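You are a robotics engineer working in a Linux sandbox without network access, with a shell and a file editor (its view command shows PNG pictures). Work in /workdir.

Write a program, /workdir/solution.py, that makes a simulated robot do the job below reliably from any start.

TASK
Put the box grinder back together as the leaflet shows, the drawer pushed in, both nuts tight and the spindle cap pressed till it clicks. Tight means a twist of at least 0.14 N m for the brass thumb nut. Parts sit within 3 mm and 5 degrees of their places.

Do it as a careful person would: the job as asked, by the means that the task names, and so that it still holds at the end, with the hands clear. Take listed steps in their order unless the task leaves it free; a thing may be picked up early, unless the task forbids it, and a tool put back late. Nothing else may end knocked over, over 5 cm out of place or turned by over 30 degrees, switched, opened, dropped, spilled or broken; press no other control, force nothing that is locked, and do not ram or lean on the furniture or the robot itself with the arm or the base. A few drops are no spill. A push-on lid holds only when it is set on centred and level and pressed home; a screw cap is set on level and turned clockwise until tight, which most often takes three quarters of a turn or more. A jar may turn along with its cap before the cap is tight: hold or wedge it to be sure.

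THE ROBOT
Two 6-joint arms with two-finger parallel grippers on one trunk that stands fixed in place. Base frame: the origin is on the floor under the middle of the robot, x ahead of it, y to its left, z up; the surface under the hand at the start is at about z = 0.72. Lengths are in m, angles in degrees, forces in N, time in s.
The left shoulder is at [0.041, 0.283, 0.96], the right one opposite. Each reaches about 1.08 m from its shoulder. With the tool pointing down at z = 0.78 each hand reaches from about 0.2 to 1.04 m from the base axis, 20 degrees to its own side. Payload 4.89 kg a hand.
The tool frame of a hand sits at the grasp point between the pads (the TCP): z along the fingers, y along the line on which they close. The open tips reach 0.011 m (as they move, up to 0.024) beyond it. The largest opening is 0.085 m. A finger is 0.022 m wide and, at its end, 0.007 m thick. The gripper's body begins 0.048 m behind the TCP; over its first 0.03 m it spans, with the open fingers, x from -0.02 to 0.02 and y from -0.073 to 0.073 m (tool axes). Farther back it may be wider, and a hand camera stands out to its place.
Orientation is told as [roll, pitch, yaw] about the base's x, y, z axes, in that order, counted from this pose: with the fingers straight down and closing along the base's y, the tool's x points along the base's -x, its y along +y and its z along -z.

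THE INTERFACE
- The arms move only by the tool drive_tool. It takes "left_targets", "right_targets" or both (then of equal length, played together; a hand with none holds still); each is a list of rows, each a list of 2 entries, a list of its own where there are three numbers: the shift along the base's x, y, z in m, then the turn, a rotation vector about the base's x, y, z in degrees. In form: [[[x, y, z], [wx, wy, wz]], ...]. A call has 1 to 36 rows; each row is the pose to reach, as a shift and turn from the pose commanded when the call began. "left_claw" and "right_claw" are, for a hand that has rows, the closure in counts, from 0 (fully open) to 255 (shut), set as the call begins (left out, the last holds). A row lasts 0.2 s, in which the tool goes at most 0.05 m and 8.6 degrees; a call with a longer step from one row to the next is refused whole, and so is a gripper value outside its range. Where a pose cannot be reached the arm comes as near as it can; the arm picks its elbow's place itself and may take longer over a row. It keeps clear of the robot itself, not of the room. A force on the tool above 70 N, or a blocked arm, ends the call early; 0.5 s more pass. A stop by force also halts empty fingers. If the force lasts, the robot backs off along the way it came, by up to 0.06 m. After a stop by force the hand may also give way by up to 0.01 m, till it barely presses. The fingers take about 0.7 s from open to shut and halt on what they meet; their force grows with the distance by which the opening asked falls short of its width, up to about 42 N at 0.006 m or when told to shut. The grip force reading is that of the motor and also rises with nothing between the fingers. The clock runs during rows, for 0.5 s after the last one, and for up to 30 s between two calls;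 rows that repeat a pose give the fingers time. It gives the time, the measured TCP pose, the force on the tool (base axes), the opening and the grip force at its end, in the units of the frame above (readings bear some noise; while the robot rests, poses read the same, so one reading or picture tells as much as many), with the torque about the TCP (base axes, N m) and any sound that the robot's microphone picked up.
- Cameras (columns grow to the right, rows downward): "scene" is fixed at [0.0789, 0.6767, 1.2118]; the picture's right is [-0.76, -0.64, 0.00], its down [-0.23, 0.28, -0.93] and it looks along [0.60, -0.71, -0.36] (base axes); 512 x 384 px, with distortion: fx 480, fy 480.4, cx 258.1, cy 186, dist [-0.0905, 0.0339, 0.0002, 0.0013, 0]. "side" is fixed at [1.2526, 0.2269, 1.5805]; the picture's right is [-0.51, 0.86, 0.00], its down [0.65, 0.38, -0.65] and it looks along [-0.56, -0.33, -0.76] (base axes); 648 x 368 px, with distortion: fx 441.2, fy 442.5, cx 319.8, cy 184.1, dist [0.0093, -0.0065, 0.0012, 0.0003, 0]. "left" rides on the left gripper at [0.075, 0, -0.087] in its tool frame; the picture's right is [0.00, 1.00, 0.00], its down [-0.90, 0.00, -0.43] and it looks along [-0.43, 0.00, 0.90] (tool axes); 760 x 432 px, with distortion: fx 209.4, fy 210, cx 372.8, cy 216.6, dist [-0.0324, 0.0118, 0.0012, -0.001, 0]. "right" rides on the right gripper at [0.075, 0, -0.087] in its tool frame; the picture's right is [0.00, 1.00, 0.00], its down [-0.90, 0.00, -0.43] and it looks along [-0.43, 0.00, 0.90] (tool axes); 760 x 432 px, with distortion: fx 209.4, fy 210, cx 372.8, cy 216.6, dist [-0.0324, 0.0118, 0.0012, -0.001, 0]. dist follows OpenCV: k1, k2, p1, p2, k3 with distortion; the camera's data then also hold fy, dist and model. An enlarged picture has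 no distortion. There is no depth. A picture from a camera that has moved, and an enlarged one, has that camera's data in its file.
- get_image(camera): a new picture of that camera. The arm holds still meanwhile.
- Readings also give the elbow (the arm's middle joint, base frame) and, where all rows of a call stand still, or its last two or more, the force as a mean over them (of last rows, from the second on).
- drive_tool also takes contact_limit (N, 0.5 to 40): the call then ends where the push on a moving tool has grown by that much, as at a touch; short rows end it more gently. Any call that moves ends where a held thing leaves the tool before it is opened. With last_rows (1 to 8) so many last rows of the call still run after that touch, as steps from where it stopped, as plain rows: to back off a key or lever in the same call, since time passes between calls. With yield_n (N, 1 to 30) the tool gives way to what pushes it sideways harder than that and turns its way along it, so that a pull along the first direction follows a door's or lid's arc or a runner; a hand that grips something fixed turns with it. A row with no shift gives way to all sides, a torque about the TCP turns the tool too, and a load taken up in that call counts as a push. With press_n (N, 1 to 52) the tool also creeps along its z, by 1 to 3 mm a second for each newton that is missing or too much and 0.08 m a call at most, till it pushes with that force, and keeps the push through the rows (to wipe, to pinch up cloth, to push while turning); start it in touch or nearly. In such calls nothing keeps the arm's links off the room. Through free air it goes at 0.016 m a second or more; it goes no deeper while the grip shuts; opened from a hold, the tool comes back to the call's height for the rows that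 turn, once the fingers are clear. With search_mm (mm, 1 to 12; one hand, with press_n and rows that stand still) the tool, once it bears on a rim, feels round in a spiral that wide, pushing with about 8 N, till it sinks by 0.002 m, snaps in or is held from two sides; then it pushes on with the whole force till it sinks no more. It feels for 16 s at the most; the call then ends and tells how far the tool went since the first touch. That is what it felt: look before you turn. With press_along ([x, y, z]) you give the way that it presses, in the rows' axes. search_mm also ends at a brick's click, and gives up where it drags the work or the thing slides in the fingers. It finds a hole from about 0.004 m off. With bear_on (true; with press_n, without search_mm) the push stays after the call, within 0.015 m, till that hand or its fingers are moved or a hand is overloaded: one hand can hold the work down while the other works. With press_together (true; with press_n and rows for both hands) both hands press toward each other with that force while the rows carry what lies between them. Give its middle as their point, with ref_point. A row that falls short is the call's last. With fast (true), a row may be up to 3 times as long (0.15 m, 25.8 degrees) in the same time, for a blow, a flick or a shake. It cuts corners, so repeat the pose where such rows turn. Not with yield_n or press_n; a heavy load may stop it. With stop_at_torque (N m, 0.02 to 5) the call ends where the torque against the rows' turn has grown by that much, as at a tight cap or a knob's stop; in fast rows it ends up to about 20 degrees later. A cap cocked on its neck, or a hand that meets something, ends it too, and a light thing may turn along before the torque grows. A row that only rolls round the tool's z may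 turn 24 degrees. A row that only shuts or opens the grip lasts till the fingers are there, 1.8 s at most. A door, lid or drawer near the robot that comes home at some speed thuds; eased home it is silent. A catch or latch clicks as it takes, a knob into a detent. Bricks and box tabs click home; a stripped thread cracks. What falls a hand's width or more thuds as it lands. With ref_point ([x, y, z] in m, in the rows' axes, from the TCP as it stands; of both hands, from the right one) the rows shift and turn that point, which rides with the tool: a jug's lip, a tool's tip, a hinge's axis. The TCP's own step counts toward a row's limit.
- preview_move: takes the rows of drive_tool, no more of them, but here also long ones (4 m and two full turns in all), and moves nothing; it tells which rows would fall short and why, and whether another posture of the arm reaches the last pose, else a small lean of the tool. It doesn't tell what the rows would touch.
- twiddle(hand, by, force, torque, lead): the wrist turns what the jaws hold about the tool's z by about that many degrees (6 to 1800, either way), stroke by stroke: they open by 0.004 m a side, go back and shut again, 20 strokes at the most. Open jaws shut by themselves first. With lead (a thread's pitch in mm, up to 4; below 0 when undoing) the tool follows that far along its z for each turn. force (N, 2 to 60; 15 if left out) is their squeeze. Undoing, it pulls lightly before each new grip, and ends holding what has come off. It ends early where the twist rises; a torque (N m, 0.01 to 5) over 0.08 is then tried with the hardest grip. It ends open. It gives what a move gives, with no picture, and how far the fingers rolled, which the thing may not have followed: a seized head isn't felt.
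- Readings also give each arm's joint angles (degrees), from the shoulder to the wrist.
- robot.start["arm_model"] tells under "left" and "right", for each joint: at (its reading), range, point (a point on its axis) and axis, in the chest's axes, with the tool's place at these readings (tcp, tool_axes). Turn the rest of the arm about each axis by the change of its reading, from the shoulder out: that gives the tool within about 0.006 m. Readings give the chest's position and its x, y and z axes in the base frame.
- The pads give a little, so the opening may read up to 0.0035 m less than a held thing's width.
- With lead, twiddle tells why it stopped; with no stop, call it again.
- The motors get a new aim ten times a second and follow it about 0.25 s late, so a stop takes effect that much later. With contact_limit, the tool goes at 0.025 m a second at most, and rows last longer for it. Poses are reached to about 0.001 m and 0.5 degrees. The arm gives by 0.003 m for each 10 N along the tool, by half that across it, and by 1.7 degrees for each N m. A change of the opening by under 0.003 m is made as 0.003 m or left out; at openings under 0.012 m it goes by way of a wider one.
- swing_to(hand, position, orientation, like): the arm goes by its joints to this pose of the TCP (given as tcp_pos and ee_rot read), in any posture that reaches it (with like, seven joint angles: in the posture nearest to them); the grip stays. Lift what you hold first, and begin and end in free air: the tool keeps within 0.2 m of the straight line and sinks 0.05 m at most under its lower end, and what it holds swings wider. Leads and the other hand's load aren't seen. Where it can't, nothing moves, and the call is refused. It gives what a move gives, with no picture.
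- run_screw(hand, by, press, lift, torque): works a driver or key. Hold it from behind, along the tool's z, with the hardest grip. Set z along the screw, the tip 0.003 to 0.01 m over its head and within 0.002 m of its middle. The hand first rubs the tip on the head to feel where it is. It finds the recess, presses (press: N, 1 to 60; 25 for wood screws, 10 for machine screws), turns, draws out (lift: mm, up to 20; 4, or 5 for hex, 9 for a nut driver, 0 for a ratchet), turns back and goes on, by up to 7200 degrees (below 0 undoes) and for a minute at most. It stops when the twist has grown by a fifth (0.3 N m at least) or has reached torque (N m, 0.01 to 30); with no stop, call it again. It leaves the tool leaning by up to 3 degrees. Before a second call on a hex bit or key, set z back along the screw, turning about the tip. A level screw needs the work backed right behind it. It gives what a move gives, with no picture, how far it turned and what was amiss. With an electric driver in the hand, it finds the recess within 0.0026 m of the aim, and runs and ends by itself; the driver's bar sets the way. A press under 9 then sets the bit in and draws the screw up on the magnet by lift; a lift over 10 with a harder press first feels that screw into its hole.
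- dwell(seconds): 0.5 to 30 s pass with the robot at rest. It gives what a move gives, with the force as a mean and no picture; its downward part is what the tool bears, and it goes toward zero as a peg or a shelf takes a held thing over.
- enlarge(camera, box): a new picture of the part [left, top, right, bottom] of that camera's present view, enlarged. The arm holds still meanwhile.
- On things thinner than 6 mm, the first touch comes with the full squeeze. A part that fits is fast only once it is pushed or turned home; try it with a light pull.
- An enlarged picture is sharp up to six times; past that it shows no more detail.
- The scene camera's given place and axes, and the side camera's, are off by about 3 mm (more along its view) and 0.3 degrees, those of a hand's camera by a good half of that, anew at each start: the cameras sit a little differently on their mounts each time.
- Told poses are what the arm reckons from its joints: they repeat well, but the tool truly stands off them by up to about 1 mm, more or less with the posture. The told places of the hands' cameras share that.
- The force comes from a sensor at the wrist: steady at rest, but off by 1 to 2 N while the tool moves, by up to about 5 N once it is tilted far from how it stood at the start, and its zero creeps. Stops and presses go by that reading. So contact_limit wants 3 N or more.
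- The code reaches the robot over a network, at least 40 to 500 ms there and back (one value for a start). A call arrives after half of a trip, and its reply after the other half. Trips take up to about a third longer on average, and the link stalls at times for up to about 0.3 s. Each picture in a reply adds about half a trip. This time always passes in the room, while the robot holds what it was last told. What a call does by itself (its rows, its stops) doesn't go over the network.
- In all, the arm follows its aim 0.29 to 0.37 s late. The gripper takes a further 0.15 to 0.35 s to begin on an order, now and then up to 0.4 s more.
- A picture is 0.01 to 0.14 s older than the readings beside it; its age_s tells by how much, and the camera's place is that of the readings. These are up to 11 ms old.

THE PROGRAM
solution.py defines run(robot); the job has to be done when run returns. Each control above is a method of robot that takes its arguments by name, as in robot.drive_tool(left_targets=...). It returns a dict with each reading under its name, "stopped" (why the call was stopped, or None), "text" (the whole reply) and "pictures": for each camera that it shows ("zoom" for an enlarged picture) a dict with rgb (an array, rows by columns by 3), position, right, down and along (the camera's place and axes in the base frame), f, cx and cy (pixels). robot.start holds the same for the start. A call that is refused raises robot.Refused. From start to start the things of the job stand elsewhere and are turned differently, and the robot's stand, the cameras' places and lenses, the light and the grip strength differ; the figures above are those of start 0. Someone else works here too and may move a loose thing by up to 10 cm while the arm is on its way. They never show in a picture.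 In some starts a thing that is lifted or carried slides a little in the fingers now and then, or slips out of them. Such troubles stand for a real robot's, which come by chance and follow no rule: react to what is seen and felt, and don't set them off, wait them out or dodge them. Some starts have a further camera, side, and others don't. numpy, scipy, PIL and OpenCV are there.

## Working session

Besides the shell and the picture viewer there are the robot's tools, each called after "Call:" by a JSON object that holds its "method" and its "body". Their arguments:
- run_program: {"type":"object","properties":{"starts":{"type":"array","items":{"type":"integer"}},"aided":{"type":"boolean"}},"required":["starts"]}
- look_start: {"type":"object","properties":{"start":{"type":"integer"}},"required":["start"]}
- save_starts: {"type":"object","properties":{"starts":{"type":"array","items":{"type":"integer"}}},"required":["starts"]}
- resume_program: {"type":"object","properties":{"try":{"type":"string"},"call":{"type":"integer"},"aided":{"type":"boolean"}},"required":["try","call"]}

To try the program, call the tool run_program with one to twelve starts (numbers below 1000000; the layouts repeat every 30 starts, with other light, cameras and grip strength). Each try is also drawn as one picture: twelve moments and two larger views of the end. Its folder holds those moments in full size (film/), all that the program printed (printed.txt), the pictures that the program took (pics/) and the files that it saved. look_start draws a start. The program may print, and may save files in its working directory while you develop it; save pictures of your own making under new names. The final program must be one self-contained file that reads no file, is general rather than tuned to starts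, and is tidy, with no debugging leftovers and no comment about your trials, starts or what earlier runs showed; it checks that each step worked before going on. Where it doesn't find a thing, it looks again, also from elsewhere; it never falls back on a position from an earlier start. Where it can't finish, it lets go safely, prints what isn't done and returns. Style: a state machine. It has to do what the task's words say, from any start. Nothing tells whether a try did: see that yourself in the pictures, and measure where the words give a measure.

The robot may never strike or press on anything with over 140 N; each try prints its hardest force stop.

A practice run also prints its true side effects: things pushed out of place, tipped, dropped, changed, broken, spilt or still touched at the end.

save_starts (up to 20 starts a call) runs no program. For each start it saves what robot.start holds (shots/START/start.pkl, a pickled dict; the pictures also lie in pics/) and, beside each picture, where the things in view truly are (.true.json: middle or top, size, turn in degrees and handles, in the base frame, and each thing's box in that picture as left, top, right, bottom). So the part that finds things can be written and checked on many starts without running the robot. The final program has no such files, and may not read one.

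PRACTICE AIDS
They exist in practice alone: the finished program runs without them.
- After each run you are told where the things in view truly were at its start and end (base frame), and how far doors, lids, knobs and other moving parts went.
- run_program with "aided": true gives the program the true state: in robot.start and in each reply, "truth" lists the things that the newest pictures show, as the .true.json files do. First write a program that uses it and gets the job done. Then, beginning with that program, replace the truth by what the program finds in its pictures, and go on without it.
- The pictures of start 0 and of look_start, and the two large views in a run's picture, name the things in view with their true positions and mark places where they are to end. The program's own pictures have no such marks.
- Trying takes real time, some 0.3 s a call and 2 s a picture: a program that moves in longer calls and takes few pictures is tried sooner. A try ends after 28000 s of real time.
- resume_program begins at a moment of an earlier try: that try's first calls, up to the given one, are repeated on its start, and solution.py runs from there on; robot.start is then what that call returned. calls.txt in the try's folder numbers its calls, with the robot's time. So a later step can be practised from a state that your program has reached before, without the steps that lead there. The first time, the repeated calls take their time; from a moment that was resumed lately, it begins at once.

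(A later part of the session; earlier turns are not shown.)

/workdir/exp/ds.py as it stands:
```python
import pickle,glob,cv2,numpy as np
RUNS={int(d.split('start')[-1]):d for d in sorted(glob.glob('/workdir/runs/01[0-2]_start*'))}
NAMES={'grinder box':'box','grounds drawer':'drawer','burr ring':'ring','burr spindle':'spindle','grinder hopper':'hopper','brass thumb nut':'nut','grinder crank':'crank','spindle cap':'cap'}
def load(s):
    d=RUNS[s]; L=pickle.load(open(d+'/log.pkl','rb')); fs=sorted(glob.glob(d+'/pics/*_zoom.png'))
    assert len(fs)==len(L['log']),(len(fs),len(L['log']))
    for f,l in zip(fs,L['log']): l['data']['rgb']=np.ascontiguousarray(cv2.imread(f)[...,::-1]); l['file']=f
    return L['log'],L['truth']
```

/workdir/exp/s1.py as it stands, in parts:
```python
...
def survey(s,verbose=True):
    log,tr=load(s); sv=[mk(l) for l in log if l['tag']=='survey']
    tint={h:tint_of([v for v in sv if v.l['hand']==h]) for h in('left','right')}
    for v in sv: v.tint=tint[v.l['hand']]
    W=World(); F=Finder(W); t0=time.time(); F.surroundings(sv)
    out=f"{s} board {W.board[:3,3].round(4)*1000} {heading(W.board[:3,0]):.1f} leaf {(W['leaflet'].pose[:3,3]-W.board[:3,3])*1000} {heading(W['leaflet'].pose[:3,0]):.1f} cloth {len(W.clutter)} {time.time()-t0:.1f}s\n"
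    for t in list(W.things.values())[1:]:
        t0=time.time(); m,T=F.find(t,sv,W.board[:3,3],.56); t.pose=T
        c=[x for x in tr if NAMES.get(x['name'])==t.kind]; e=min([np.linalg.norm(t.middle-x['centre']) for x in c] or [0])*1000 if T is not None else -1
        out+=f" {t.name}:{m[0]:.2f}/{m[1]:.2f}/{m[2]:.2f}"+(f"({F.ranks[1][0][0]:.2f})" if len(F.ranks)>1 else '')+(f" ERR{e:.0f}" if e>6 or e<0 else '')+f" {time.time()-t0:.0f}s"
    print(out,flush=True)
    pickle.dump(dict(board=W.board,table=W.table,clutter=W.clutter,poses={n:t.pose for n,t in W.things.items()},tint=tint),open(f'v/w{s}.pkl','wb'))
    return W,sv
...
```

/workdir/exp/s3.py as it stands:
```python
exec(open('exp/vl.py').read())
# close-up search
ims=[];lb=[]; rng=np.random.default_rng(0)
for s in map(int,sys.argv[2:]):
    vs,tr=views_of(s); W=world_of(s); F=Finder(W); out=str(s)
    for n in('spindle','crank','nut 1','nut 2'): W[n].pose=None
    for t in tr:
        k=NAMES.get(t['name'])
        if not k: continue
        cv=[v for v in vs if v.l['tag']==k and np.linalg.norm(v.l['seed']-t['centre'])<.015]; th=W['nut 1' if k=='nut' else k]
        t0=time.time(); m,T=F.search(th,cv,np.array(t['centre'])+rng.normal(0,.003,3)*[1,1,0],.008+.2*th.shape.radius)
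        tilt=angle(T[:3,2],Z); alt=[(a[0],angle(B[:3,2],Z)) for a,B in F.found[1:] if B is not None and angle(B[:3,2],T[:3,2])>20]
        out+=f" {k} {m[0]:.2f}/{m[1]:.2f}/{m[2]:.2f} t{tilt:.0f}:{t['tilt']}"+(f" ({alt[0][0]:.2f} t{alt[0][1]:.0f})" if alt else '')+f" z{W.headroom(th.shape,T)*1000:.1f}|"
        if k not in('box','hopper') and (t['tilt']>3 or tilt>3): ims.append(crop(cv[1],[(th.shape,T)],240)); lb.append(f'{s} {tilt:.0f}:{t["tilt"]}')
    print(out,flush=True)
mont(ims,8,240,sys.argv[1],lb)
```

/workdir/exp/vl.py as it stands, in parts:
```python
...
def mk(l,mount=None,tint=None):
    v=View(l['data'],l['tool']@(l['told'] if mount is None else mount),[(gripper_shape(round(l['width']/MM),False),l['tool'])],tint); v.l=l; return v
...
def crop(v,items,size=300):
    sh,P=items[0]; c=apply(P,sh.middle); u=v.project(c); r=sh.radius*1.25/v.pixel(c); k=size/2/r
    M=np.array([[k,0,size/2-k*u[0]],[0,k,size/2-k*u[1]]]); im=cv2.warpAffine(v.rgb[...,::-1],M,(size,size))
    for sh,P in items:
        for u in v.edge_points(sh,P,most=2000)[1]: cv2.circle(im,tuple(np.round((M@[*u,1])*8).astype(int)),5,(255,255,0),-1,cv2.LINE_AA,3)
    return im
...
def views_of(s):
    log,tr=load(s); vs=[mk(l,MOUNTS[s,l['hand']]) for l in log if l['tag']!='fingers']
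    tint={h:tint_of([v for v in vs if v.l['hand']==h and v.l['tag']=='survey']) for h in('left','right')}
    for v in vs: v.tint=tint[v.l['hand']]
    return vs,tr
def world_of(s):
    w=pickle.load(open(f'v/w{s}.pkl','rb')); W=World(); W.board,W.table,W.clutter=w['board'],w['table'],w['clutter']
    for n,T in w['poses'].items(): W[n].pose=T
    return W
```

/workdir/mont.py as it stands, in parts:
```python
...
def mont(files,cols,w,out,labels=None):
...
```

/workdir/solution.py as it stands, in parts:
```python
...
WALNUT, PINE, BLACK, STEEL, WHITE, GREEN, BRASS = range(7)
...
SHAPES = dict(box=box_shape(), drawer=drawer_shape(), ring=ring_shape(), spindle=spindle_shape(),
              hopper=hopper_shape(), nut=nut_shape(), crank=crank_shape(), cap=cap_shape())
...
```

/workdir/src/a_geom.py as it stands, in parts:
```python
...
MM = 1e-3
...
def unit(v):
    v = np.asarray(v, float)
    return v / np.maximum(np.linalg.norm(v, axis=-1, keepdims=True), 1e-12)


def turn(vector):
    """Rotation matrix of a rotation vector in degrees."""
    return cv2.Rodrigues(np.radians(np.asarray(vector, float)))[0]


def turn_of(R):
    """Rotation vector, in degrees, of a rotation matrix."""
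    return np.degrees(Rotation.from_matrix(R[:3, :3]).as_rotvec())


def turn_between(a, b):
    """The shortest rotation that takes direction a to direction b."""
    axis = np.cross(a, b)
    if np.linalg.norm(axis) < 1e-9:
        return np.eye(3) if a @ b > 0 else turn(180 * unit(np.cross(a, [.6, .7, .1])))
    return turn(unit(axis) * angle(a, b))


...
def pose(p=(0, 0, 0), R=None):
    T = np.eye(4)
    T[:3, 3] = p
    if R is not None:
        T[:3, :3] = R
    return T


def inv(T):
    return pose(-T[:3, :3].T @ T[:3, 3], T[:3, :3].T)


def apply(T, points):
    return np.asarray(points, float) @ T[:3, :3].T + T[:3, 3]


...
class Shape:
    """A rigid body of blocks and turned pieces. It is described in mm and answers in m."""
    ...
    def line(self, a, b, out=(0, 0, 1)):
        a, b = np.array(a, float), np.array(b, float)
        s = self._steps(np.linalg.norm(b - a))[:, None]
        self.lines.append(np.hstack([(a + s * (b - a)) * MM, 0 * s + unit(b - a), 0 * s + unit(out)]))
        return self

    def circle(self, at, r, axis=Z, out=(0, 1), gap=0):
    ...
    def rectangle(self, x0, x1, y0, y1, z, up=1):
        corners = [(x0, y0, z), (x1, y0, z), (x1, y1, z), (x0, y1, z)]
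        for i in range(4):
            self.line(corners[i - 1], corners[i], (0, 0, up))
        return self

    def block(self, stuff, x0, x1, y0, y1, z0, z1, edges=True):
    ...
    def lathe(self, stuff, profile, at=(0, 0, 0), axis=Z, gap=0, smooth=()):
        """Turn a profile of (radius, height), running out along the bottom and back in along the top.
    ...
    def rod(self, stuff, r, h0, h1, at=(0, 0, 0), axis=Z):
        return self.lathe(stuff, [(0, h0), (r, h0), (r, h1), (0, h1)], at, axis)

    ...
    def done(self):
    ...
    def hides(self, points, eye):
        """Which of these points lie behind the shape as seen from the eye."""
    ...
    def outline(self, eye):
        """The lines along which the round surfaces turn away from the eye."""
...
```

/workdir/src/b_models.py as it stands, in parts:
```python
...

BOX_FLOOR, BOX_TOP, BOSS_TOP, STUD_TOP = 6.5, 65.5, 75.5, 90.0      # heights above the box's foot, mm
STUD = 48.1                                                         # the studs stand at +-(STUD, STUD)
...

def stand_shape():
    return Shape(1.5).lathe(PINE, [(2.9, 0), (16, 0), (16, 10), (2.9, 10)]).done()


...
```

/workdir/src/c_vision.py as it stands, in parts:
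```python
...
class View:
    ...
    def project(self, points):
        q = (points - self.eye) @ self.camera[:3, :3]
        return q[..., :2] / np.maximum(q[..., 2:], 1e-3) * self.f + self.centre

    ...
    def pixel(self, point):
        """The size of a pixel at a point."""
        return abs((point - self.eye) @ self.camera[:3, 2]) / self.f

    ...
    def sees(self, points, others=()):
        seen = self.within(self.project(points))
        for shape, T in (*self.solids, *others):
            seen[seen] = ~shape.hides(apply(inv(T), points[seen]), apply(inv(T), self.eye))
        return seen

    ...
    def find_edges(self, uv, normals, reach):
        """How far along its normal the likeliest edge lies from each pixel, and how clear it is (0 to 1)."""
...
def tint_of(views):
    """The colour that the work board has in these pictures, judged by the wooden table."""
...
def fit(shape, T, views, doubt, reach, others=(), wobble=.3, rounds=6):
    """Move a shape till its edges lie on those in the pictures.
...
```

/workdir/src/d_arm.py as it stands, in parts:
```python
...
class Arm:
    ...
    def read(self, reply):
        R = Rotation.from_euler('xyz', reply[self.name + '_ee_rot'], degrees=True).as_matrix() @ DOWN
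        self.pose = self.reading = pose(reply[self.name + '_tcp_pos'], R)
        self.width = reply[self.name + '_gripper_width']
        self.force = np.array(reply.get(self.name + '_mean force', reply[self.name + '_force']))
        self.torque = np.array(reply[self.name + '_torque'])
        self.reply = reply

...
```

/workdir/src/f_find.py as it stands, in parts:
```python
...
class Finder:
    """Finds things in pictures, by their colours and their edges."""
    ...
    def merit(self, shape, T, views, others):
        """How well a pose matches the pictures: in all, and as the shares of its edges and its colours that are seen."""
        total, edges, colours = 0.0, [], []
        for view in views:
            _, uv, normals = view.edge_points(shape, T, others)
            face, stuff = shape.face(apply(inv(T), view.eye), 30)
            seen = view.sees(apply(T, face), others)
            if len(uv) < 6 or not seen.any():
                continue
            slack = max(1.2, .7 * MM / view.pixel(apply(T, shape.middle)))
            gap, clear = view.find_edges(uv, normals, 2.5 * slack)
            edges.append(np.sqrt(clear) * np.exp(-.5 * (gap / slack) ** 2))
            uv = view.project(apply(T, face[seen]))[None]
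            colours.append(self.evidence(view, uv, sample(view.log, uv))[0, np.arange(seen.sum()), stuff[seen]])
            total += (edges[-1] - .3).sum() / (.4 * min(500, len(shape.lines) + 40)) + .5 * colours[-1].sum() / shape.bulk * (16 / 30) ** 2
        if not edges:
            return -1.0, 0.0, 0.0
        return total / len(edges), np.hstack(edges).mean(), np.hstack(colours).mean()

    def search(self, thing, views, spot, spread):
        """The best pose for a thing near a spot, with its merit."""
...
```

View /workdir/v/a.png

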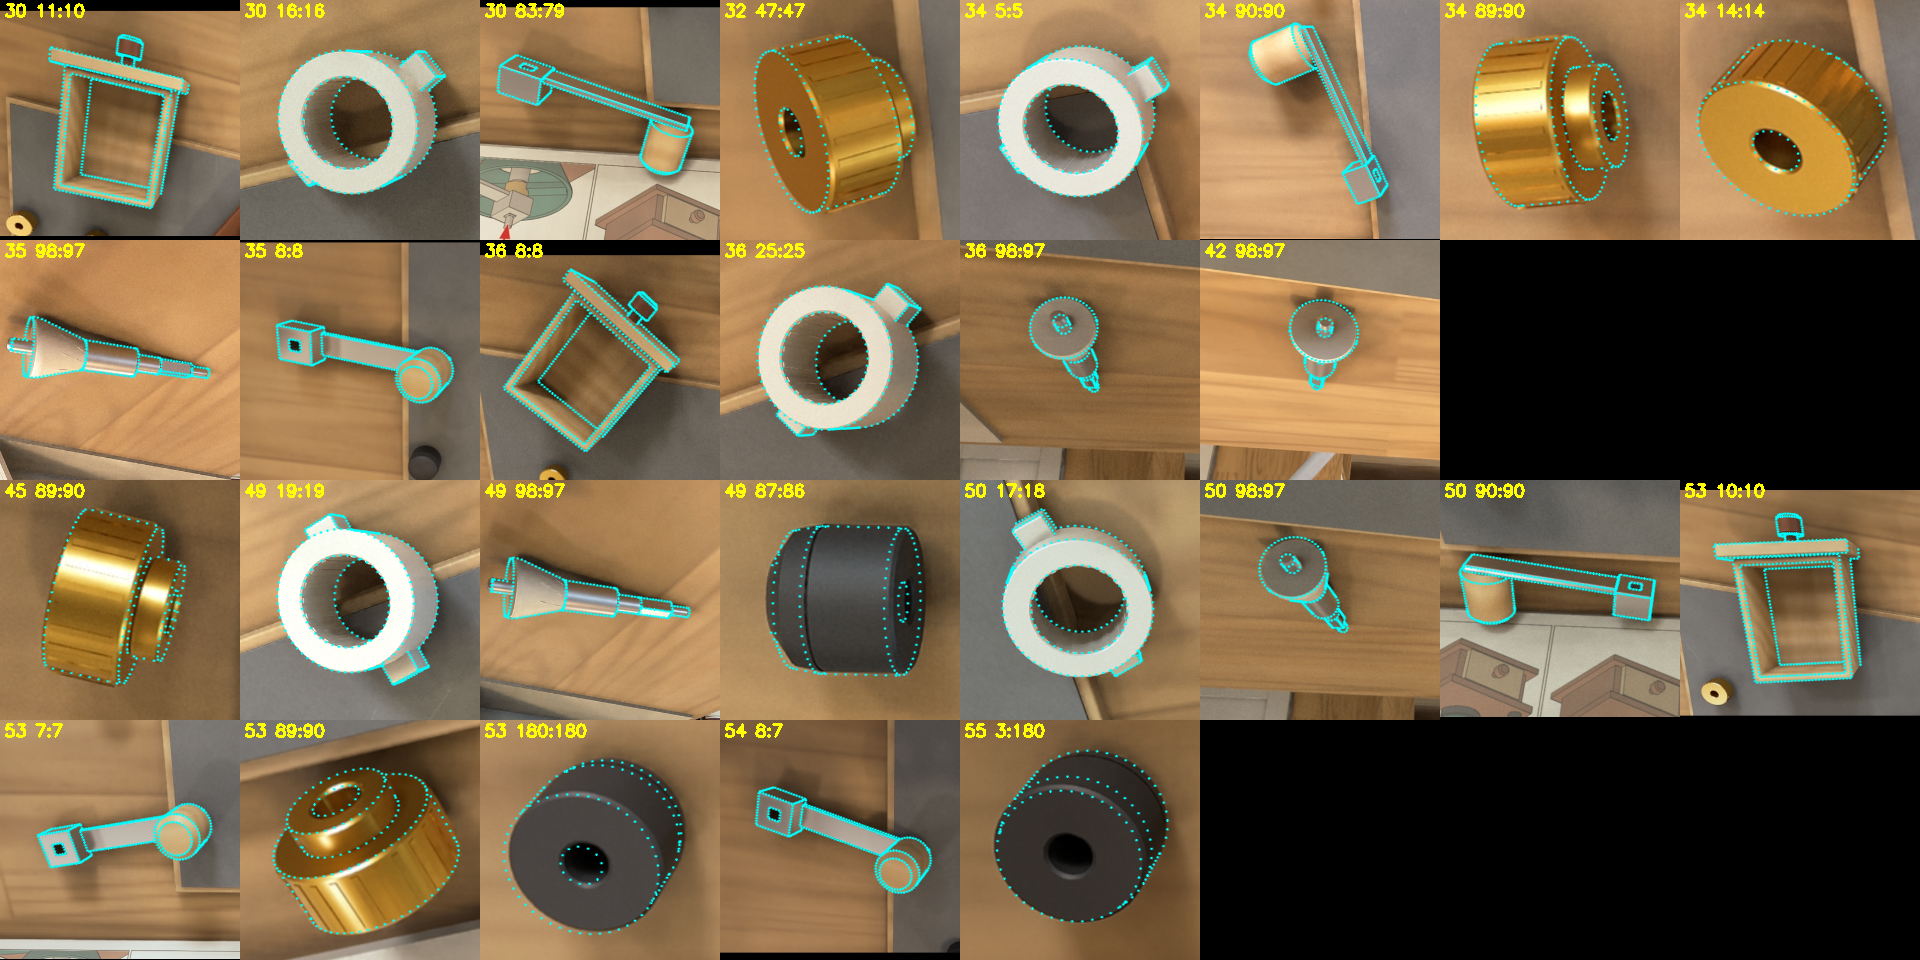

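```bash
cd /workdir && cat > exp/d1.py <<'E'
exec(open('exp/vl.py').read())
import inspect,os
def nut(r=11,rt=10.4,h=14,rh=3.3,rb=7,hb=4,c=.5,z0=0.):
    return Shape(1.2).lathe(BRASS,[(rh,z0),(rb,z0),(rb,hb),(r-.3,hb),(r,hb+c),(r,h-.6),(rt,h),(rh,h)],smooth=(4,5)).done()
def cap(r=9,rb=8.6,h1=10,r2=8.5,h2=13,h=16,rh=2.9,z0=0.):
    return Shape(1.2).lathe(BLACK,[(rh,z0),(rb,z0),(r,.5),(r,h1),(r2,h2),(4.5,h-.8),(0,h),(0,9),(2.4,9)],smooth=(2,5,8)).done()
def spindle(rp=2.5,z0=0.,h0=8,rc=12.3,h1=11,r2=6.6,h2=29,rs=6.5,h3=51.3,rj=3.9,h4=63,q=2.85,h5=79,rt=2.35,h6=88.5):
    return Shape(1.5).rod(STEEL,rp,z0,h0).lathe(WHITE,[(0,h0),(rc,h0),(rc,h1),(r2,h2),(0,h2)],smooth=(2,)).lathe(STEEL,[(0,h2),(rs,h2),(rs,h3),(rj,h3),(rj,h4),(0,h4)]).block(STEEL,-q,q,-q,q,h4,h5).rod(STEEL,rt,h5,h6).done()
def ring(ri=12.9,ro=20,h=20,l=26,w=4.6,hl=9,z0=0.):
    return Shape(1.5).lathe(WHITE,[(ri,z0),(ro,z0),(ro,h),(ri,h)]).block(WHITE,19.3,l,-w,w,z0,hl).block(WHITE,-19.3,-l,-w,w,z0,hl).done()
def crank(a=9,hh=13,q=3,aw=6,az=2.6,ae=79.3,kx=71.8,kr=11,k0=5,k1=27.3,kt=30.3,ktr=8,z0=0.,a0=0.):
    return Shape(1.5).block(STEEL,-a,a,-a,a,z0,hh).rectangle(-q,q,-q,q,hh).rectangle(-q,q,-q,q,z0,-1).block(STEEL,a,ae,-aw,aw,a0,az).lathe(PINE,[(0,k0),(kr,k0),(kr,k1),(ktr,kt),(0,kt)],(kx,0,0)).done()
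def hopper(l=78.3,w=8.9,t=2.8,hx=68,hr=3.4,r0=24.3,h0=10,r1=37.3,h=37.2,ri=34.1,rt=20.3,bw=5,bh=37,br=8.6,bi=4.1,bt=43,z0=0.):
    S=Shape(2).block(GREEN,22.7,l,-w,w,z0,t).block(GREEN,-22.7,-l,-w,w,z0,t).circle((hx,0,t),hr).circle((-hx,0,t),hr).lathe(GREEN,[(rt,z0),(r0,z0),(r0,h0),(r1,h),(ri,h),(rt,h0)])
    return S.block(GREEN,7,33.5,-bw,bw,bh-5,bh).block(GREEN,-7,-33.5,-bw,bw,bh-5,bh).lathe(BRASS,[(bi,32),(br,32),(br,bt),(bi,bt)]).done()
def box(a=62,zb=6.5,b=52,zt=56,top=65.5,st=48.1,rb=8,hb=75.5,rs=3,hs=90,ri=20.6,ro=28,hc=75.5,gap=15.3,rh=3.1,ow=36.3,z0=0.):
    s=Shape(3).block(WALNUT,-a,a,-a,a,z0,zb).block(WALNUT,-a,a,-a,a,zt,top).block(WALNUT,-ow,ow,36,b,zb,zt,False).line((-b,b,zb),(b,b,zb)); s.spacing=2
    for k in(-1,1):
        s.block(WALNUT,ow*k,b*k,-b,b,zb,zt,False).line((b*k,-b,zb),(b*k,b,zb)).line((b*k,-b,zb),(ow*k,-b,zb))
        for x,y in((b,-b),(b,b),(ow,-b)): s.line((x*k,y,zb),(x*k,y,zt),(k if x==b else -k,np.sign(y),0))
        s.rod(BLACK,rb,top,hb,(k*st,k*st,0)).lathe(STEEL,[(0,hb),(rs,hb),(rs,hs),(0,hs)],(k*st,k*st,0),smooth=(2,)).rectangle(-8.8,8.8,6.2*k,11.8*k,top)
    return s.circle((0,0,top),rh).lathe(BLACK,[(ri,top),(ro,top),(ro,hc),(ri,hc)],gap=gap).done()
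def drawer(fw=41.6,f0=-39,fr=-31,fh=44.3,w=34.6,back=53.6,h=38.6,wi=30.5,fi=-26.5,bi=49.5,kz=23,kr=7.9,k0=46,k1=58.2,z0=0.,fz=0.):
    s=Shape(2.5).block(PINE,-fw,fw,f0,fr,fz,fh)
    for x0,x1,y0,y1,z1 in((-w,w,fr,back,4),(-w,-wi,fr,back,h),(wi,w,fr,back,h),(-w,w,bi,back,h),(-w,w,fr,fi,h)): s.block(PINE,x0,x1,y0,y1,z0,z1,False)
    s.rectangle(-w,w,fr,back,h).rectangle(-wi,wi,fi,bi,h).rectangle(-w-.2,w+.2,fr,back+.2,z0)
    return s.lathe(WALNUT,[(0,39),(4,39),(4,k0),(kr,k0),(kr,k1-1.9),(6,k1),(0,k1)],(0,0,kz),-Y).done()
if not os.path.exists('v/inst.pkl'):
    inst=[]
    for s in sorted(RUNS):
        vs,tr=views_of(s); W=world_of(s); F=Finder(W)
        for n in('spindle','crank','nut 1','nut 2'): W[n].pose=None
        for t in tr:
            k=NAMES.get(t['name'])
            if not k: continue
            idx=[i for i,v in enumerate(vs) if v.l['tag']==k and np.linalg.norm(v.l['seed']-t['centre'])<.015]; th=W['nut 1' if k=='nut' else k]
            m,T=F.search(th,[vs[i] for i in idx],np.array(t['centre']),.004)
            if k=='cap' and t['tilt']==180: T=[B for a,B in F.found if B is not None and B[2,2]<-.9][0]
            inst.append((k,s,idx,T,t))
    pickle.dump(inst,open('v/inst.pkl','wb'))
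inst=pickle.load(open('v/inst.pkl','rb')); VS={s:views_of(s)[0] for s in RUNS}
ex=lambda x:pose(x[:3]*MM,turn(x[3:6])); ims=[]
for make in [globals()[n] for n in sys.argv[2:]]:
    dims={k:float(p.default) for k,p in inspect.signature(make).parameters.items()}; free=[k for k in dims if k not in('z0','fr')]; nf=len(free)
    I=[dict(views=[VS[s][i] for i in idx],T=T.copy(),t=t,s=s) for k,s,idx,T,t in inst if k==make.__name__]; d0=dict(dims)
    for reach in(8,6,5,4,3,3):
        sh=make(**dims); pert=[make(**{**dims,k:dims[k]+.01}) for k in free]; H=np.zeros((nf+6*len(I),)*2); g=np.zeros(len(H))
        for ii,o in enumerate(I):
            P=o['T']; c=nf+6*ii
            for v in o['views']:
                eye=apply(inv(P),v.eye); al=lambda s:np.vstack([s.lines]+s.outline(eye))
                L=al(sh); way=unit(eye-L[:,:3]); seen=~sh.hides(L[:,:3]+.15*MM*L[:,6:]+.5*MM*way,eye)&(np.abs((way*L[:,3:6]).sum(1))<.97)&v.sees(apply(P,L[:,:3]))
                L=L[seen]; uv=v.project(apply(P,L[:,:3])); n=unit(v.project(apply(P,L[:,:3]+1e-4*L[:,3:6]))-uv)[:,::-1]*[1,-1]
                d,w=v.find_edges(uv,n,reach); J=np.zeros((len(d),len(H)))
                for j,s2 in enumerate(pert):
                    L2=al(s2)
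                    if len(L2)==len(seen): J[:,j]=((v.project(apply(P,L2[seen,:3]))-uv)*n).sum(1)/.01
                for j in range(6): J[:,c+j]=((v.project(apply(P@ex(np.eye(6)[j]*.01),L[:,:3]))-uv)*n).sum(1)/.01
                w=w/(1+(d/(reach/3))**2)/9; H+=J.T@(J*w[:,None]); g+=J.T@(w*d)
            if o['t']['tilt']==0:
                z=P[2,3]-(.7200 if o['t']['foot_top_z'][0]<.725 else .7295); H[c+2,c+2]+=2; g[c+2]-=2*z/MM
                e=turn_of(P[:3,:3].T@turn_between(P[:3,2],Z)@P[:3,:3])
                for j in(0,1): H[c+3+j,c+3+j]+=100; g[c+3+j]+=100*e[j]
        pr=np.r_[[.25]*nf,[.05]*6*len(I)]; st=np.linalg.solve(H+np.diag(pr),g-pr*np.r_[[dims[k]-d0[k] for k in free],[0]*6*len(I)])
        for j,k in enumerate(free): dims[k]+=st[j]
        for ii,o in enumerate(I): o['T']=o['T']@ex(st[nf+6*ii:nf+6*ii+6])
    sd=np.sqrt(np.diag(np.linalg.inv(H+np.diag(pr))))
    print(make.__name__,' '.join(f'{k}={dims[k]:.2f}'+('?' if sd[j]>.35 else '') for j,k in enumerate(free)),'| z',np.array([o['T'][2,3]*1000 for o in I if o['t']['tilt']==0][:10]).round(1),'top',I[0]['t']['size'])
    o=max(I,key=lambda o:o['t']['tilt']); ims+=[crop(v,[(make(**dims),o['T'])],480) for v in o['views']]
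mont(ims,4,480,sys.argv[1])
E
export OMP_NUM_THREADS=1 OPENBLAS_NUM_THREADS=1; time python3 exp/d1.py v/a.png nut cap spindle ring crank hopper box drawer
```

```text
nut r=11.04 rt=10.40? h=13.86 rh=3.33 rb=6.78 hb=3.88 c=0.50? | z [729.2 729.2 729.2 729.3 729.3 729.5 729.6 729.4 729.1 728.6] top [0.022, 0.022, 0.014]
cap r=9.01 rb=8.92 h1=9.57 r2=8.41 h2=12.73 h=16.50 rh=2.59 | z [728.8 728.7 729.1 728.8 720.2 729.5 728.9 729.4 729. ] top [0.018, 0.018, 0.016]
spindle rp=2.50? h0=8.30 rc=12.06 h1=11.08 r2=6.50 h2=27.17 rs=6.48 h3=49.06 rj=3.88 h4=61.69 q=2.82 h5=78.67 rt=2.35 h6=85.23 | z [720.4 720.6 729.2 729.4 730.1 719.5 729.8] top [0.024, 0.024, 0.087]
ring ri=12.87 ro=19.99 h=19.25 l=25.97 w=4.66 hl=8.75 | z [728.7 729.5 728.8 729.  729.1 728.6 729.5] top [0.052, 0.04, 0.02]
crank a=8.92 hh=13.52 q=2.98 aw=5.88 az=2.59 ae=79.87 kx=71.94 kr=11.03 k0=5.65 k1=27.76 kt=30.80 ktr=7.98 a0=-0.15 | z [729.  729.5 720.1 728.7 728.8 729. ] top [0.092, 0.022, 0.031]
hopper l=78.37 w=8.86 t=3.06 hx=68.01 hr=3.47 r0=24.20 h0=8.80 r1=37.48 h=37.27 ri=34.35 rt=20.30 bw=4.97 bh=37.27 br=8.49 bi=4.25 bt=42.83 | z [729.4 729.1 729.3 729.9 728.7 728.9 729.3 729.4 728.8 729.6] top [0.158, 0.076, 0.044]
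box a=61.64 zb=5.91? b=51.07 zt=56.35? top=67.02 st=48.02 rb=7.90 hb=76.79 rs=3.02 hs=90.00? ri=20.55 ro=27.84 hc=76.80 gap=15.32 rh=3.15 ow=36.30? | z [729.7 729.5 729.9 730.6 729.6 729.5 729.2 729.5 729.7 729.7] top [0.124, 0.124, 0.093]
drawer fw=41.69 f0=-38.64 fh=43.78 w=35.08 back=54.90 h=38.61 wi=30.51 fi=-25.80 bi=50.15 kz=23.46 kr=7.82 k0=46.46 k1=57.64 fz=-0.48? | z [729.4 729.6 729.5 729.7 729.1 729.2 730.2 729.6 729.3] top [0.084, 0.113, 0.045]
real	1m8.011s
user	1m6.292s
sys	0m1.488s
```

View /workdir/v/a.png

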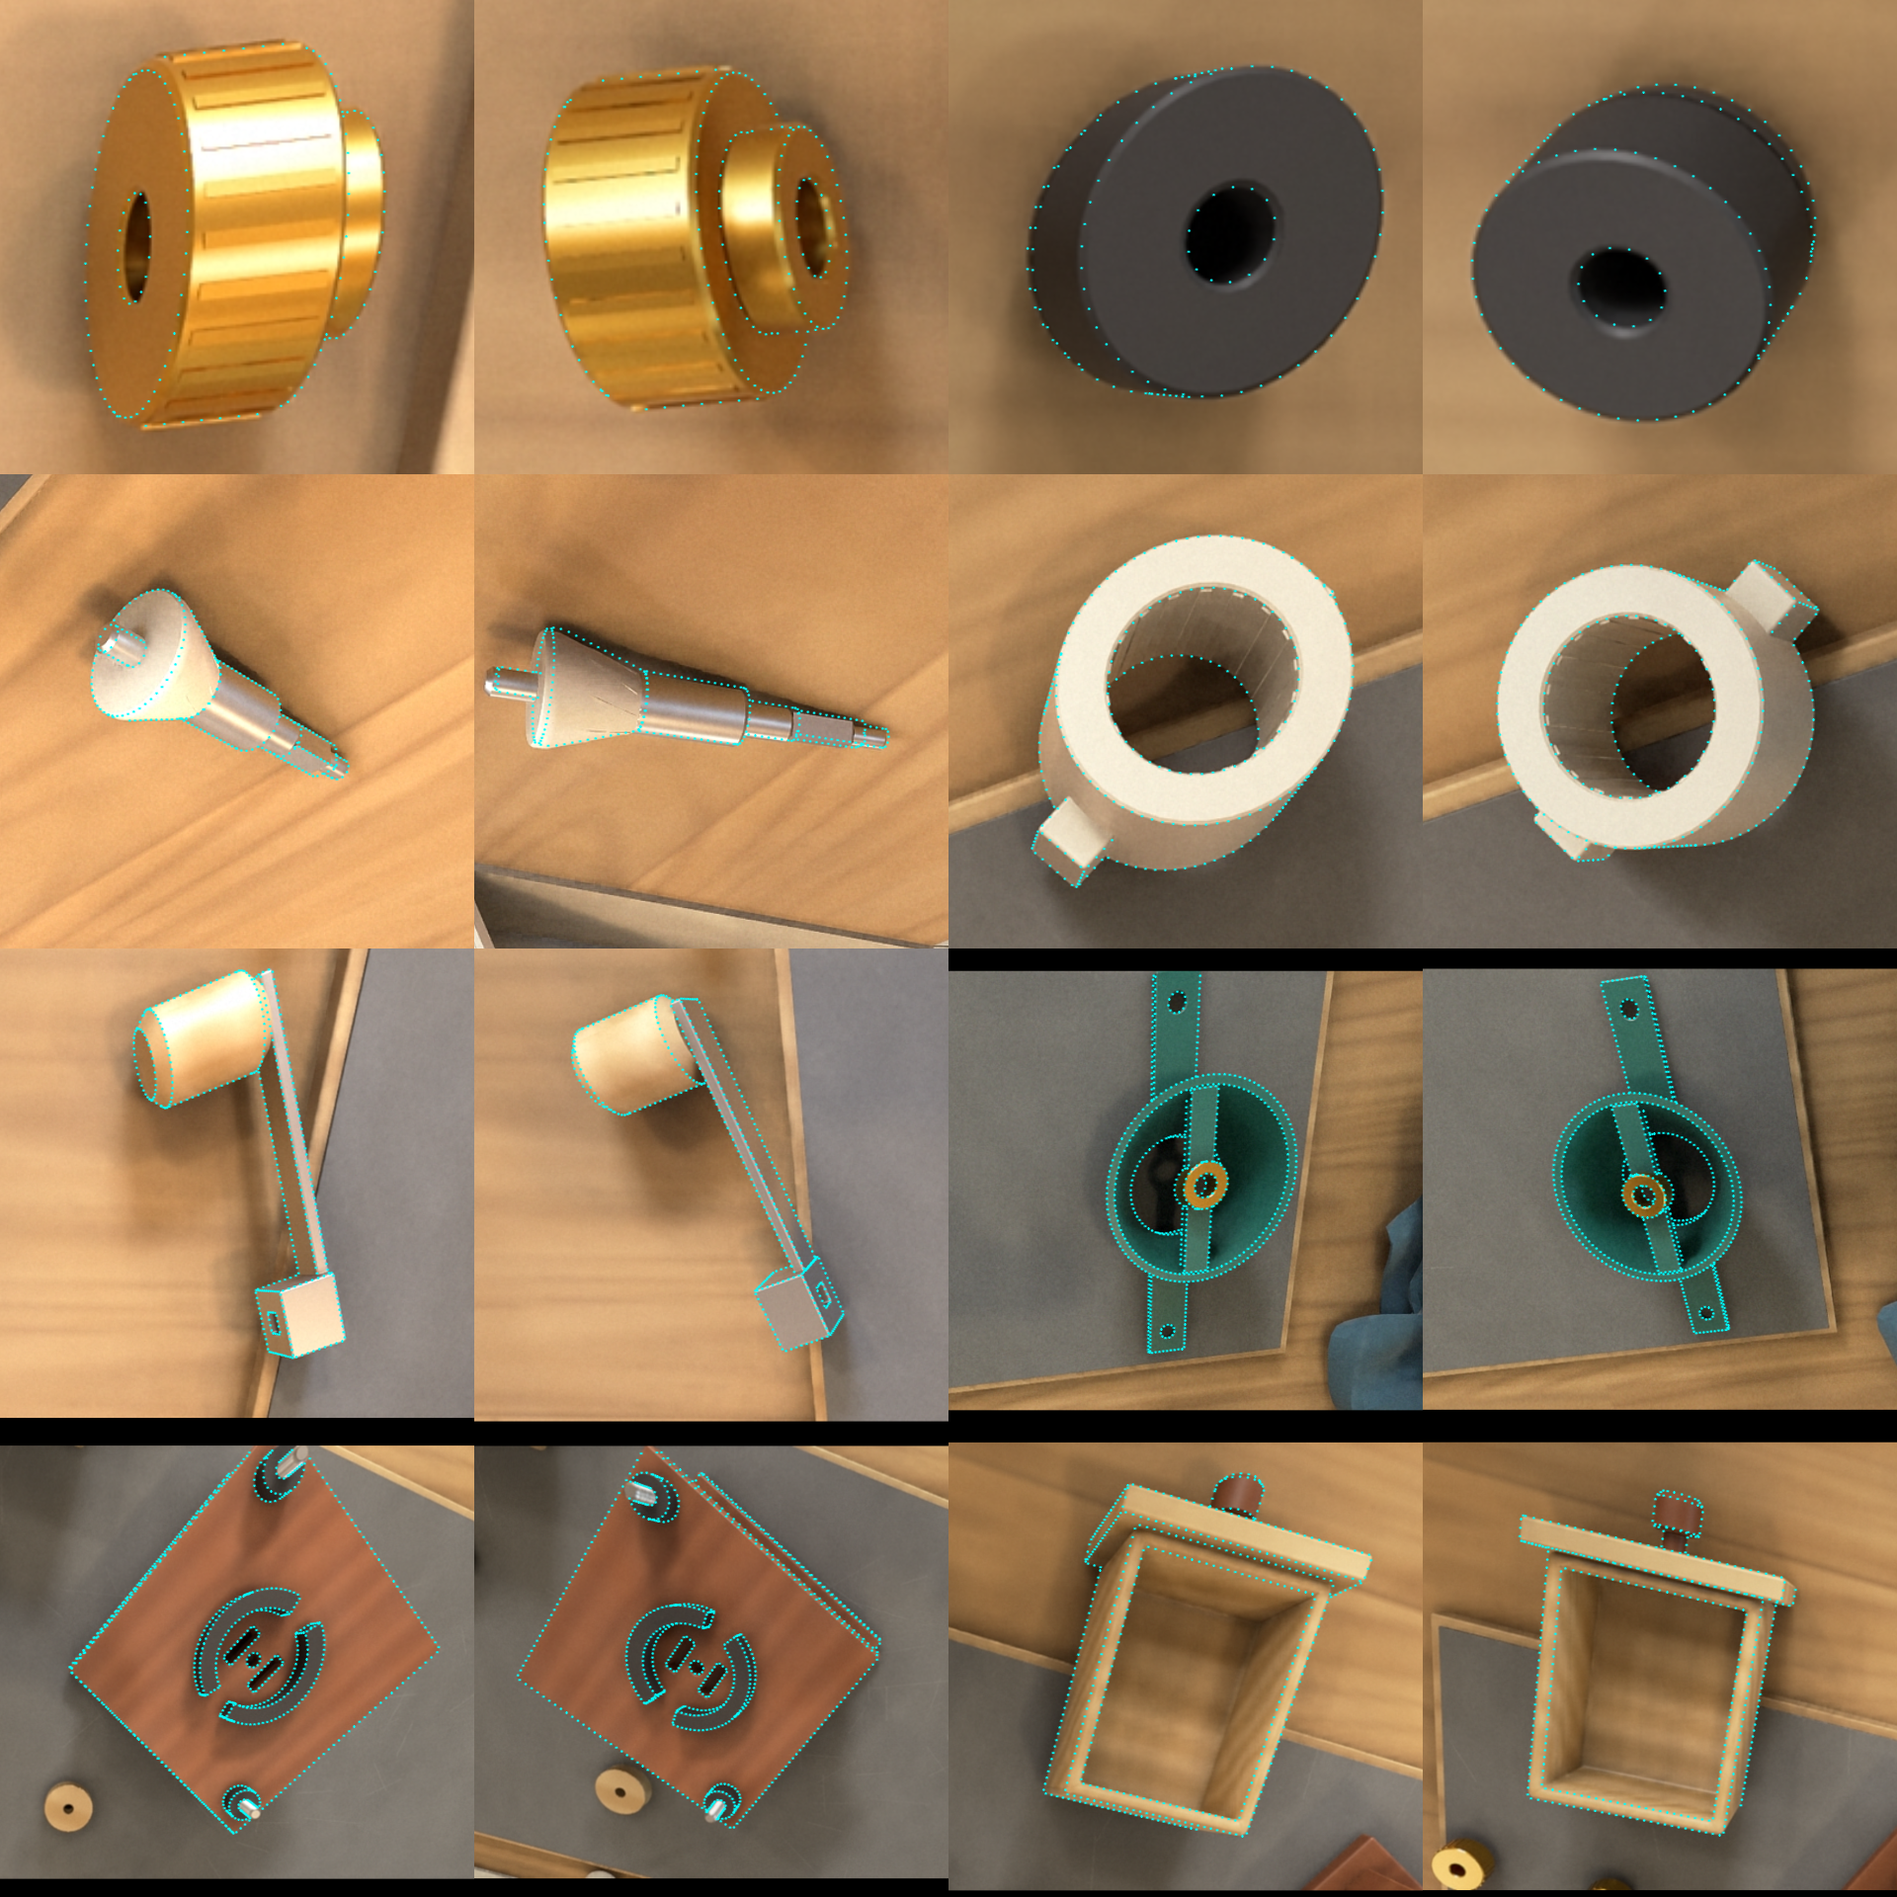

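```bash
cd /workdir && python3 - <<'E'
s=open('src/b_models.py').read()
a=s.index('BOX_FLOOR, BOX_TOP'); b=s.index('def stand_shape')
s=s[:a]+'''BOX_FLOOR, BOX_TOP, BOSS_TOP, STUD_TOP = 7.0, 67.0, 76.9, 93.0      # heights above the box's foot, mm
STUD = 48.0                                                         # the studs stand at +-(STUD, STUD)


def box_shape():
    s = Shape(3).block(WALNUT, -61.7, 61.7, -61.7, 61.7, 0, BOX_FLOOR).block(WALNUT, -61.7, 61.7, -61.7, 61.7, 57, BOX_TOP)
    s.block(WALNUT, -36.3, 36.3, 36, 51.7, BOX_FLOOR, 57, edges=False).line((-51.7, 51.7, BOX_FLOOR), (51.7, 51.7, BOX_FLOOR))
    s.spacing = 2
    for k in (-1, 1):
        s.block(WALNUT, 36.3 * k, 51.7 * k, -51.7, 51.7, BOX_FLOOR, 57, edges=False)
        corners = [(51.7 * k, 51.7), (51.7 * k, -51.7), (36.3 * k, -51.7), (36.3 * k, 0)]
        for a, b in itertools.pairwise(corners):
            s.line((*a, BOX_FLOOR), (*b, BOX_FLOOR))
            s.line((*a, BOX_FLOOR), (*a, 57), (k * np.sign(abs(a[0]) - 44), np.sign(a[1]), 0))
        s.rod(BLACK, 7.9, BOX_TOP, BOSS_TOP, (k * STUD, k * STUD, 0))
        s.lathe(STEEL, [(0, BOSS_TOP), (3, BOSS_TOP), (3, STUD_TOP - 1), (0, STUD_TOP)], (k * STUD, k * STUD, 0), smooth=(2,))
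        s.rectangle(-8.8, 8.8, 6.2 * k, 11.8 * k, BOX_TOP)
    s.circle((0, 0, BOX_TOP), 3.15)
    return s.lathe(BLACK, [(20.55, BOX_TOP), (27.85, BOX_TOP), (27.85, BOSS_TOP), (20.55, BOSS_TOP)], gap=15.3).done()


def drawer_shape():
    s = Shape(2.5).block(PINE, -41.7, 41.7, -38.7, -31, 0, 44.2)
    for x0, x1, y0, y1, z1 in ((-35, 35, -31, 55, 4), (-35, -30.5, -31, 55, 39), (30.5, 35, -31, 55, 39),
                               (-35, 35, 50.2, 55, 39), (-35, 35, -31, -26, 39)):
        s.block(PINE, x0, x1, y0, y1, 0, z1, edges=False)
    s.rectangle(-35, 35, -31, 54.9, 39).rectangle(-30.5, 30.5, -26, 50.2, 39)
    s.rectangle(-30.3, 30.3, -25.8, 50, 4.2).rectangle(-35.1, 35.1, -31, 55.1, .3)
    for k in (-1, 1):
        s.line((35 * k, 55, 0), (35 * k, 55, 39), (k, 1, 0))
    s.spacing = 1.5
    return s.lathe(WALNUT, [(0, 38.7), (4, 38.7), (4, 46.4), (7.9, 46.4), (7.9, 56), (6, 57.8), (0, 57.8)], (0, 0, 23.5), -Y).done()


def ring_shape():
    s = Shape(2).lathe(WHITE, [(12.9, 0), (20, 0), (20, 19.6), (12.9, 19.6)])
    s.spacing = 1
    return s.block(WHITE, 19.3, 26, -4.65, 4.65, 0, 8.9).block(WHITE, -19.3, -26, -4.65, 4.65, 0, 8.9).done()


def spindle_shape():
    s = Shape(1.5).rod(STEEL, 2.5, 0, 9).lathe(WHITE, [(0, 9), (12.1, 9), (12.1, 11.7), (6.5, 28), (0, 28)], smooth=(2,))
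    s.lathe(STEEL, [(0, 28), (6.5, 28), (6.5, 49.8), (3.9, 49.8), (3.9, 62), (0, 62)])
    return s.block(STEEL, -2.82, 2.82, -2.82, 2.82, 62, 77).rod(STEEL, 2.35, 77, 86.5).done()


def hopper_shape():
    s = Shape(2.5).lathe(GREEN, [(20.3, 0), (24.2, 0), (24.2, 9), (37.5, 37.4), (34.35, 37.4), (20.3, 9)])
    for k in (-1, 1):
        s.block(GREEN, 22.7 * k, 78.4 * k, -8.9, 8.9, 0, 3.1).block(GREEN, 7 * k, 33.5 * k, -5, 5, 32, 37.4)
    s.spacing = 1.5
    s.circle((68, 0, 3.1), 3.45).circle((-68, 0, 3.1), 3.45)
    return s.lathe(BRASS, [(4.25, 32), (8.5, 32), (8.5, 43), (4.25, 43)]).done()


def nut_shape():
    profile = [(3.3, 0), (6.8, 0), (6.8, 3.9), (10.7, 3.9), (11.05, 4.4), (11.05, 13.3), (10.6, 13.9), (3.3, 13.9)]
    return Shape(1.2).lathe(BRASS, profile, smooth=(4, 5)).done()


def crank_shape():
    s = Shape(1.5).block(STEEL, -8.9, 8.9, -8.9, 8.9, 0, 13.6).block(STEEL, 8.9, 79.9, -5.9, 5.9, 0, 2.7)
    s.rectangle(-3, 3, -3, 3, 13.6).rectangle(-3, 3, -3, 3, 0, up=-1)
    return s.lathe(PINE, [(0, 5.7), (11, 5.7), (11, 27.8), (8, 30.8), (0, 30.8)], (72, 0, 0)).done()


def cap_shape():
    profile = [(2.6, 0), (9, 0), (9, 9.4), (8.4, 12.5), (4.5, 15.4), (0, 16.2), (0, 9), (2.4, 9)]
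    return Shape(1.2).lathe(BLACK, profile, smooth=(4, 7)).done()


'''+s[b:]
open('src/b_models.py','w').write(s)
s=open('src/f_find.py').read()
s=s.replace("slack = max(1.2, .7 * MM / view.pixel(apply(T, shape.middle)))","slack = max(1.2, np.clip(shape.radius / 60, .25 * MM, .8 * MM) / view.pixel(apply(T, shape.middle)))")
open('src/f_find.py','w').write(s)
s=open('exp/s1.py').read()
s=s.replace("""    log,tr=load(s); sv=[mk(l) for l in log if l['tag']=='survey']
    tint={h:tint_of([v for v in sv if v.l['hand']==h]) for h in('left','right')}
    for v in sv: v.tint=tint[v.l['hand']]
""","""    vs,tr=views_of(s); sv=[v for v in vs if v.l['tag']=='survey']; tint=None
""")
open('exp/s1.py','w').write(s)
E
export OMP_NUM_THREADS=1 OPENBLAS_NUM_THREADS=1; (python3 exp/s1.py 30 32 34 35 36 42 > v/o1.txt 2>&1 &  python3 exp/s1.py 45 49 50 53 54 55 > v/o2.txt 2>&1; wait); sed 's/ [0-9]*s / /g; s/\/[-0-9.]*\/[-0-9.]*//g' v/o1.txt v/o2.txt | grep -v leaf
(python3 exp/s3.py v/a.png 30 32 34 35 36 42 > v/o1.txt 2>&1 &  python3 exp/s3.py v/b.png 45 49 50 53 54 55 > v/o2.txt 2>&1; wait); cat v/o1.txt v/o2.txt | tr '|' '\n' | grep -E "cap|nut|spindle" | sort | awk '{printf "%s |", $0} NR%3==0{print ""}'
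```

```text
 box:0.77 hopper:0.95 drawer:0.78(0.08) ring:1.10(0.36) spindle:1.22(0.59) stand:1.18 nut 1:0.80(0.73) nut 2:0.73 cap:0.96(0.33) crank:0.93(0.28) 8s
 box:0.90 hopper:0.80 drawer:0.86(-0.02) ring:1.01(0.35) spindle:1.22(0.52) stand:1.13(0.14) nut 1:1.01(0.87) nut 2:0.87 cap:0.95(0.48) crank:1.01(0.46) 10s
 box:0.83 hopper:0.90 drawer:0.88(0.00) ring:0.93(0.38) spindle:1.19(0.50) stand:1.14 nut 1:1.02(0.89) nut 2:0.89 cap:1.02(0.25) crank:0.34(0.33) ERR394 9s
 box:0.90 hopper:1.15 drawer:0.78(0.08) ring:0.76(0.31) spindle:1.14(0.52) stand:0.86(0.20) nut 1:0.81(0.80) nut 2:0.80 cap:0.99(0.60) crank:0.68(0.33) 9s
 box:0.78 hopper:0.86 drawer:0.88(0.03) ring:1.05(0.37) spindle:1.26(0.53) stand:1.11(0.46) nut 1:0.74(0.69) nut 2:0.69 cap:0.90(0.52) crank:1.06(0.40) 9s
 box:0.71 hopper:0.86 drawer:0.73(0.00) ring:0.89(0.11) spindle:1.06(0.57) stand:1.10(0.21) nut 1:0.67(0.57) nut 2:0.57 cap:0.82(0.37) crank:0.90(0.45) 10s
 box:1.01 hopper:0.89 drawer:0.88(0.07) ring:1.00(0.02) spindle:0.99(0.45) stand:1.02(0.19) nut 1:1.02(0.88) nut 2:0.88 cap:0.94(0.56) crank:0.93(0.25) 9s
 box:0.85 hopper:0.86 drawer:0.77(0.09) ring:1.00(0.17) spindle:1.12(0.42) stand:1.19(0.26) nut 1:0.88(0.58) nut 2:0.58 cap:1.09(0.49) crank:1.16(0.29) 10s
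 box:0.73 hopper:0.82 drawer:0.85(-0.04) ring:1.08(0.41) spindle:1.04(0.60) stand:0.86(0.36) nut 1:0.90(0.86) nut 2:0.86 cap:0.80(0.59) crank:0.79(0.23) 8s
 box:0.70 hopper:0.79 drawer:0.99(0.11) ring:0.75(0.23) spindle:0.78(0.52) stand:1.24(0.28) nut 1:1.11(0.60) nut 2:0.60 cap:0.99(0.64) crank:0.99(0.30) 9s
 box:0.72 hopper:0.82 drawer:0.81(0.03) ring:1.07(0.32) spindle:1.03(0.76) stand:1.14(0.28) nut 1:0.90(0.75) nut 2:0.75 cap:0.76(0.46) crank:1.19(0.66) 10s
 box:0.79 hopper:0.82 drawer:0.89(0.08) ring:0.71(0.43) spindle:0.59(0.46) ERR255 stand:1.19(0.28) nut 1:0.85(0.71) nut 2:0.71 cap:1.16(0.42) crank:0.93(0.30) 10s
 cap 0.83/0.70/0.35 t87:86 (0.49 t89) z-0.6 | cap 0.88/0.70/0.47 t0:0 (0.65 t180) z2.4 | cap 0.91/0.76/0.36 t0:0 (0.52 t179) z-0.1 |
 cap 0.92/0.78/0.31 t0:0 (0.67 t180) z-0.6 | cap 1.00/0.85/0.24 t0:0 (0.16 t175) z-0.8 | cap 1.05/0.89/0.24 t0:0 (0.61 t180) z2.2 |
 cap 1.06/0.88/0.26 t0:0 (0.08 t97) z-0.1 | cap 1.06/0.88/0.30 t0:0 (0.19 t96) z-0.1 | cap 1.15/0.91/0.35 t0:0 (0.12 t173) z0.6 |
 cap 1.16/0.89/0.39 t180:180 (0.66 t3) z0.2 | cap 1.17/0.90/0.44 t0:0 (0.24 t93) z-0.5 | cap 1.20/0.93/0.41 t180:180 (0.65 t2) z-0.8 |
 nut 0.49/0.67/0.29 t2:0 (0.21 t90) z2.4 | nut 0.67/0.61/0.48 t90:90 (0.42 t90) z-1.5 | nut 0.67/0.63/0.66 t8:0 (0.50 t34) z-0.0 |
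 nut 0.67/0.73/0.54 t2:0 (0.40 t45) z2.2 | nut 0.67/0.81/0.38 t0:0 (0.39 t178) z-0.4 | nut 0.68/0.67/0.67 t3:0 (0.47 t37) z1.0 |
 nut 0.68/0.80/0.39 t3:0 (0.44 t90) z-0.1 | nut 0.70/0.72/0.62 t2:0 (0.54 t178) z-0.1 | nut 0.76/0.74/0.68 t3:0 (0.55 t177) z-0.4 |
 nut 0.78/0.79/0.62 t1:0 (0.44 t45) z1.1 | nut 0.79/0.75/0.71 t1:0 (0.50 t178) z-0.3 | nut 0.79/0.83/0.60 t0:0 (0.40 t45) z0.4 |
 nut 0.81/0.79/0.68 t1:0 (0.57 t179) z-0.6 | nut 0.82/0.80/0.71 t3:0 (0.39 t87) z2.1 | nut 0.82/0.81/0.66 t1:0 (0.60 t178) z-0.5 |
 nut 0.83/0.78/0.66 t14:14 (0.56 t164) z-6.2 | nut 0.84/0.89/0.55 t0:0 (0.46 t52) z1.9 | nut 0.85/0.84/0.67 t1:0 (0.59 t178) z-0.4 |
 nut 0.85/0.86/0.62 t0:0 (0.55 t178) z-0.8 | nut 0.86/0.83/0.70 t0:0 (0.53 t178) z-0.4 | nut 0.87/0.87/0.67 t1:0 (0.57 t178) z-0.3 |
 nut 0.88/0.80/0.64 t47:47 (0.41 t94) z-3.4 | nut 0.96/0.82/0.61 t90:90 (0.57 t90) z-1.0 | nut 1.04/0.79/0.57 t89:90 (0.72 t91) z-0.5 |
 spindle 0.86/0.78/0.08 t0:0 z-0.5 | spindle 0.91/0.77/0.16 t0:0 z-1.7 | spindle 0.91/0.79/0.21 t97:97 z0.4 |
 spindle 0.96/0.78/0.15 t0:0 z-1.0 | spindle 0.98/0.74/0.28 t97:97 z-2.5 | spindle 0.99/0.73/0.40 t97:97 z-1.3 |
 spindle 1.04/0.86/0.10 t0:0 z-1.4 | spindle 1.07/0.77/0.28 t0:0 z-2.3 | spindle 1.08/0.83/0.22 t0:0 z-1.5 |
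 spindle 1.19/0.85/0.22 t97:97 z-1.3 | spindle 1.25/0.86/0.26 t97:97 z0.3 | spindle 1.30/0.86/0.51 t0:0 z-1.7 |
```

```bash
cd /workdir
cat > exp/n1.py <<'E'
exec(open('exp/vl.py').read())
inst=pickle.load(open('v/inst.pkl','rb')); ims=[]
for k,s,idx,T,t in [i for i in inst if i[0]=='nut' and i[4]['tilt']==0][:20:5]:
    vs=views_of(s)[0]; cv=[vs[i] for i in idx]; T=fit(SHAPES[k],pose(T[:3,3]),cv,(2,2,2,.1,.1,.1),1.5)
    ims+=[crop(v,[(SHAPES[k],T)],400) for v in cv]
mont(ims,4,400,'v/a.png')
E
python3 exp/n1.py
```

```text
(no output)
```

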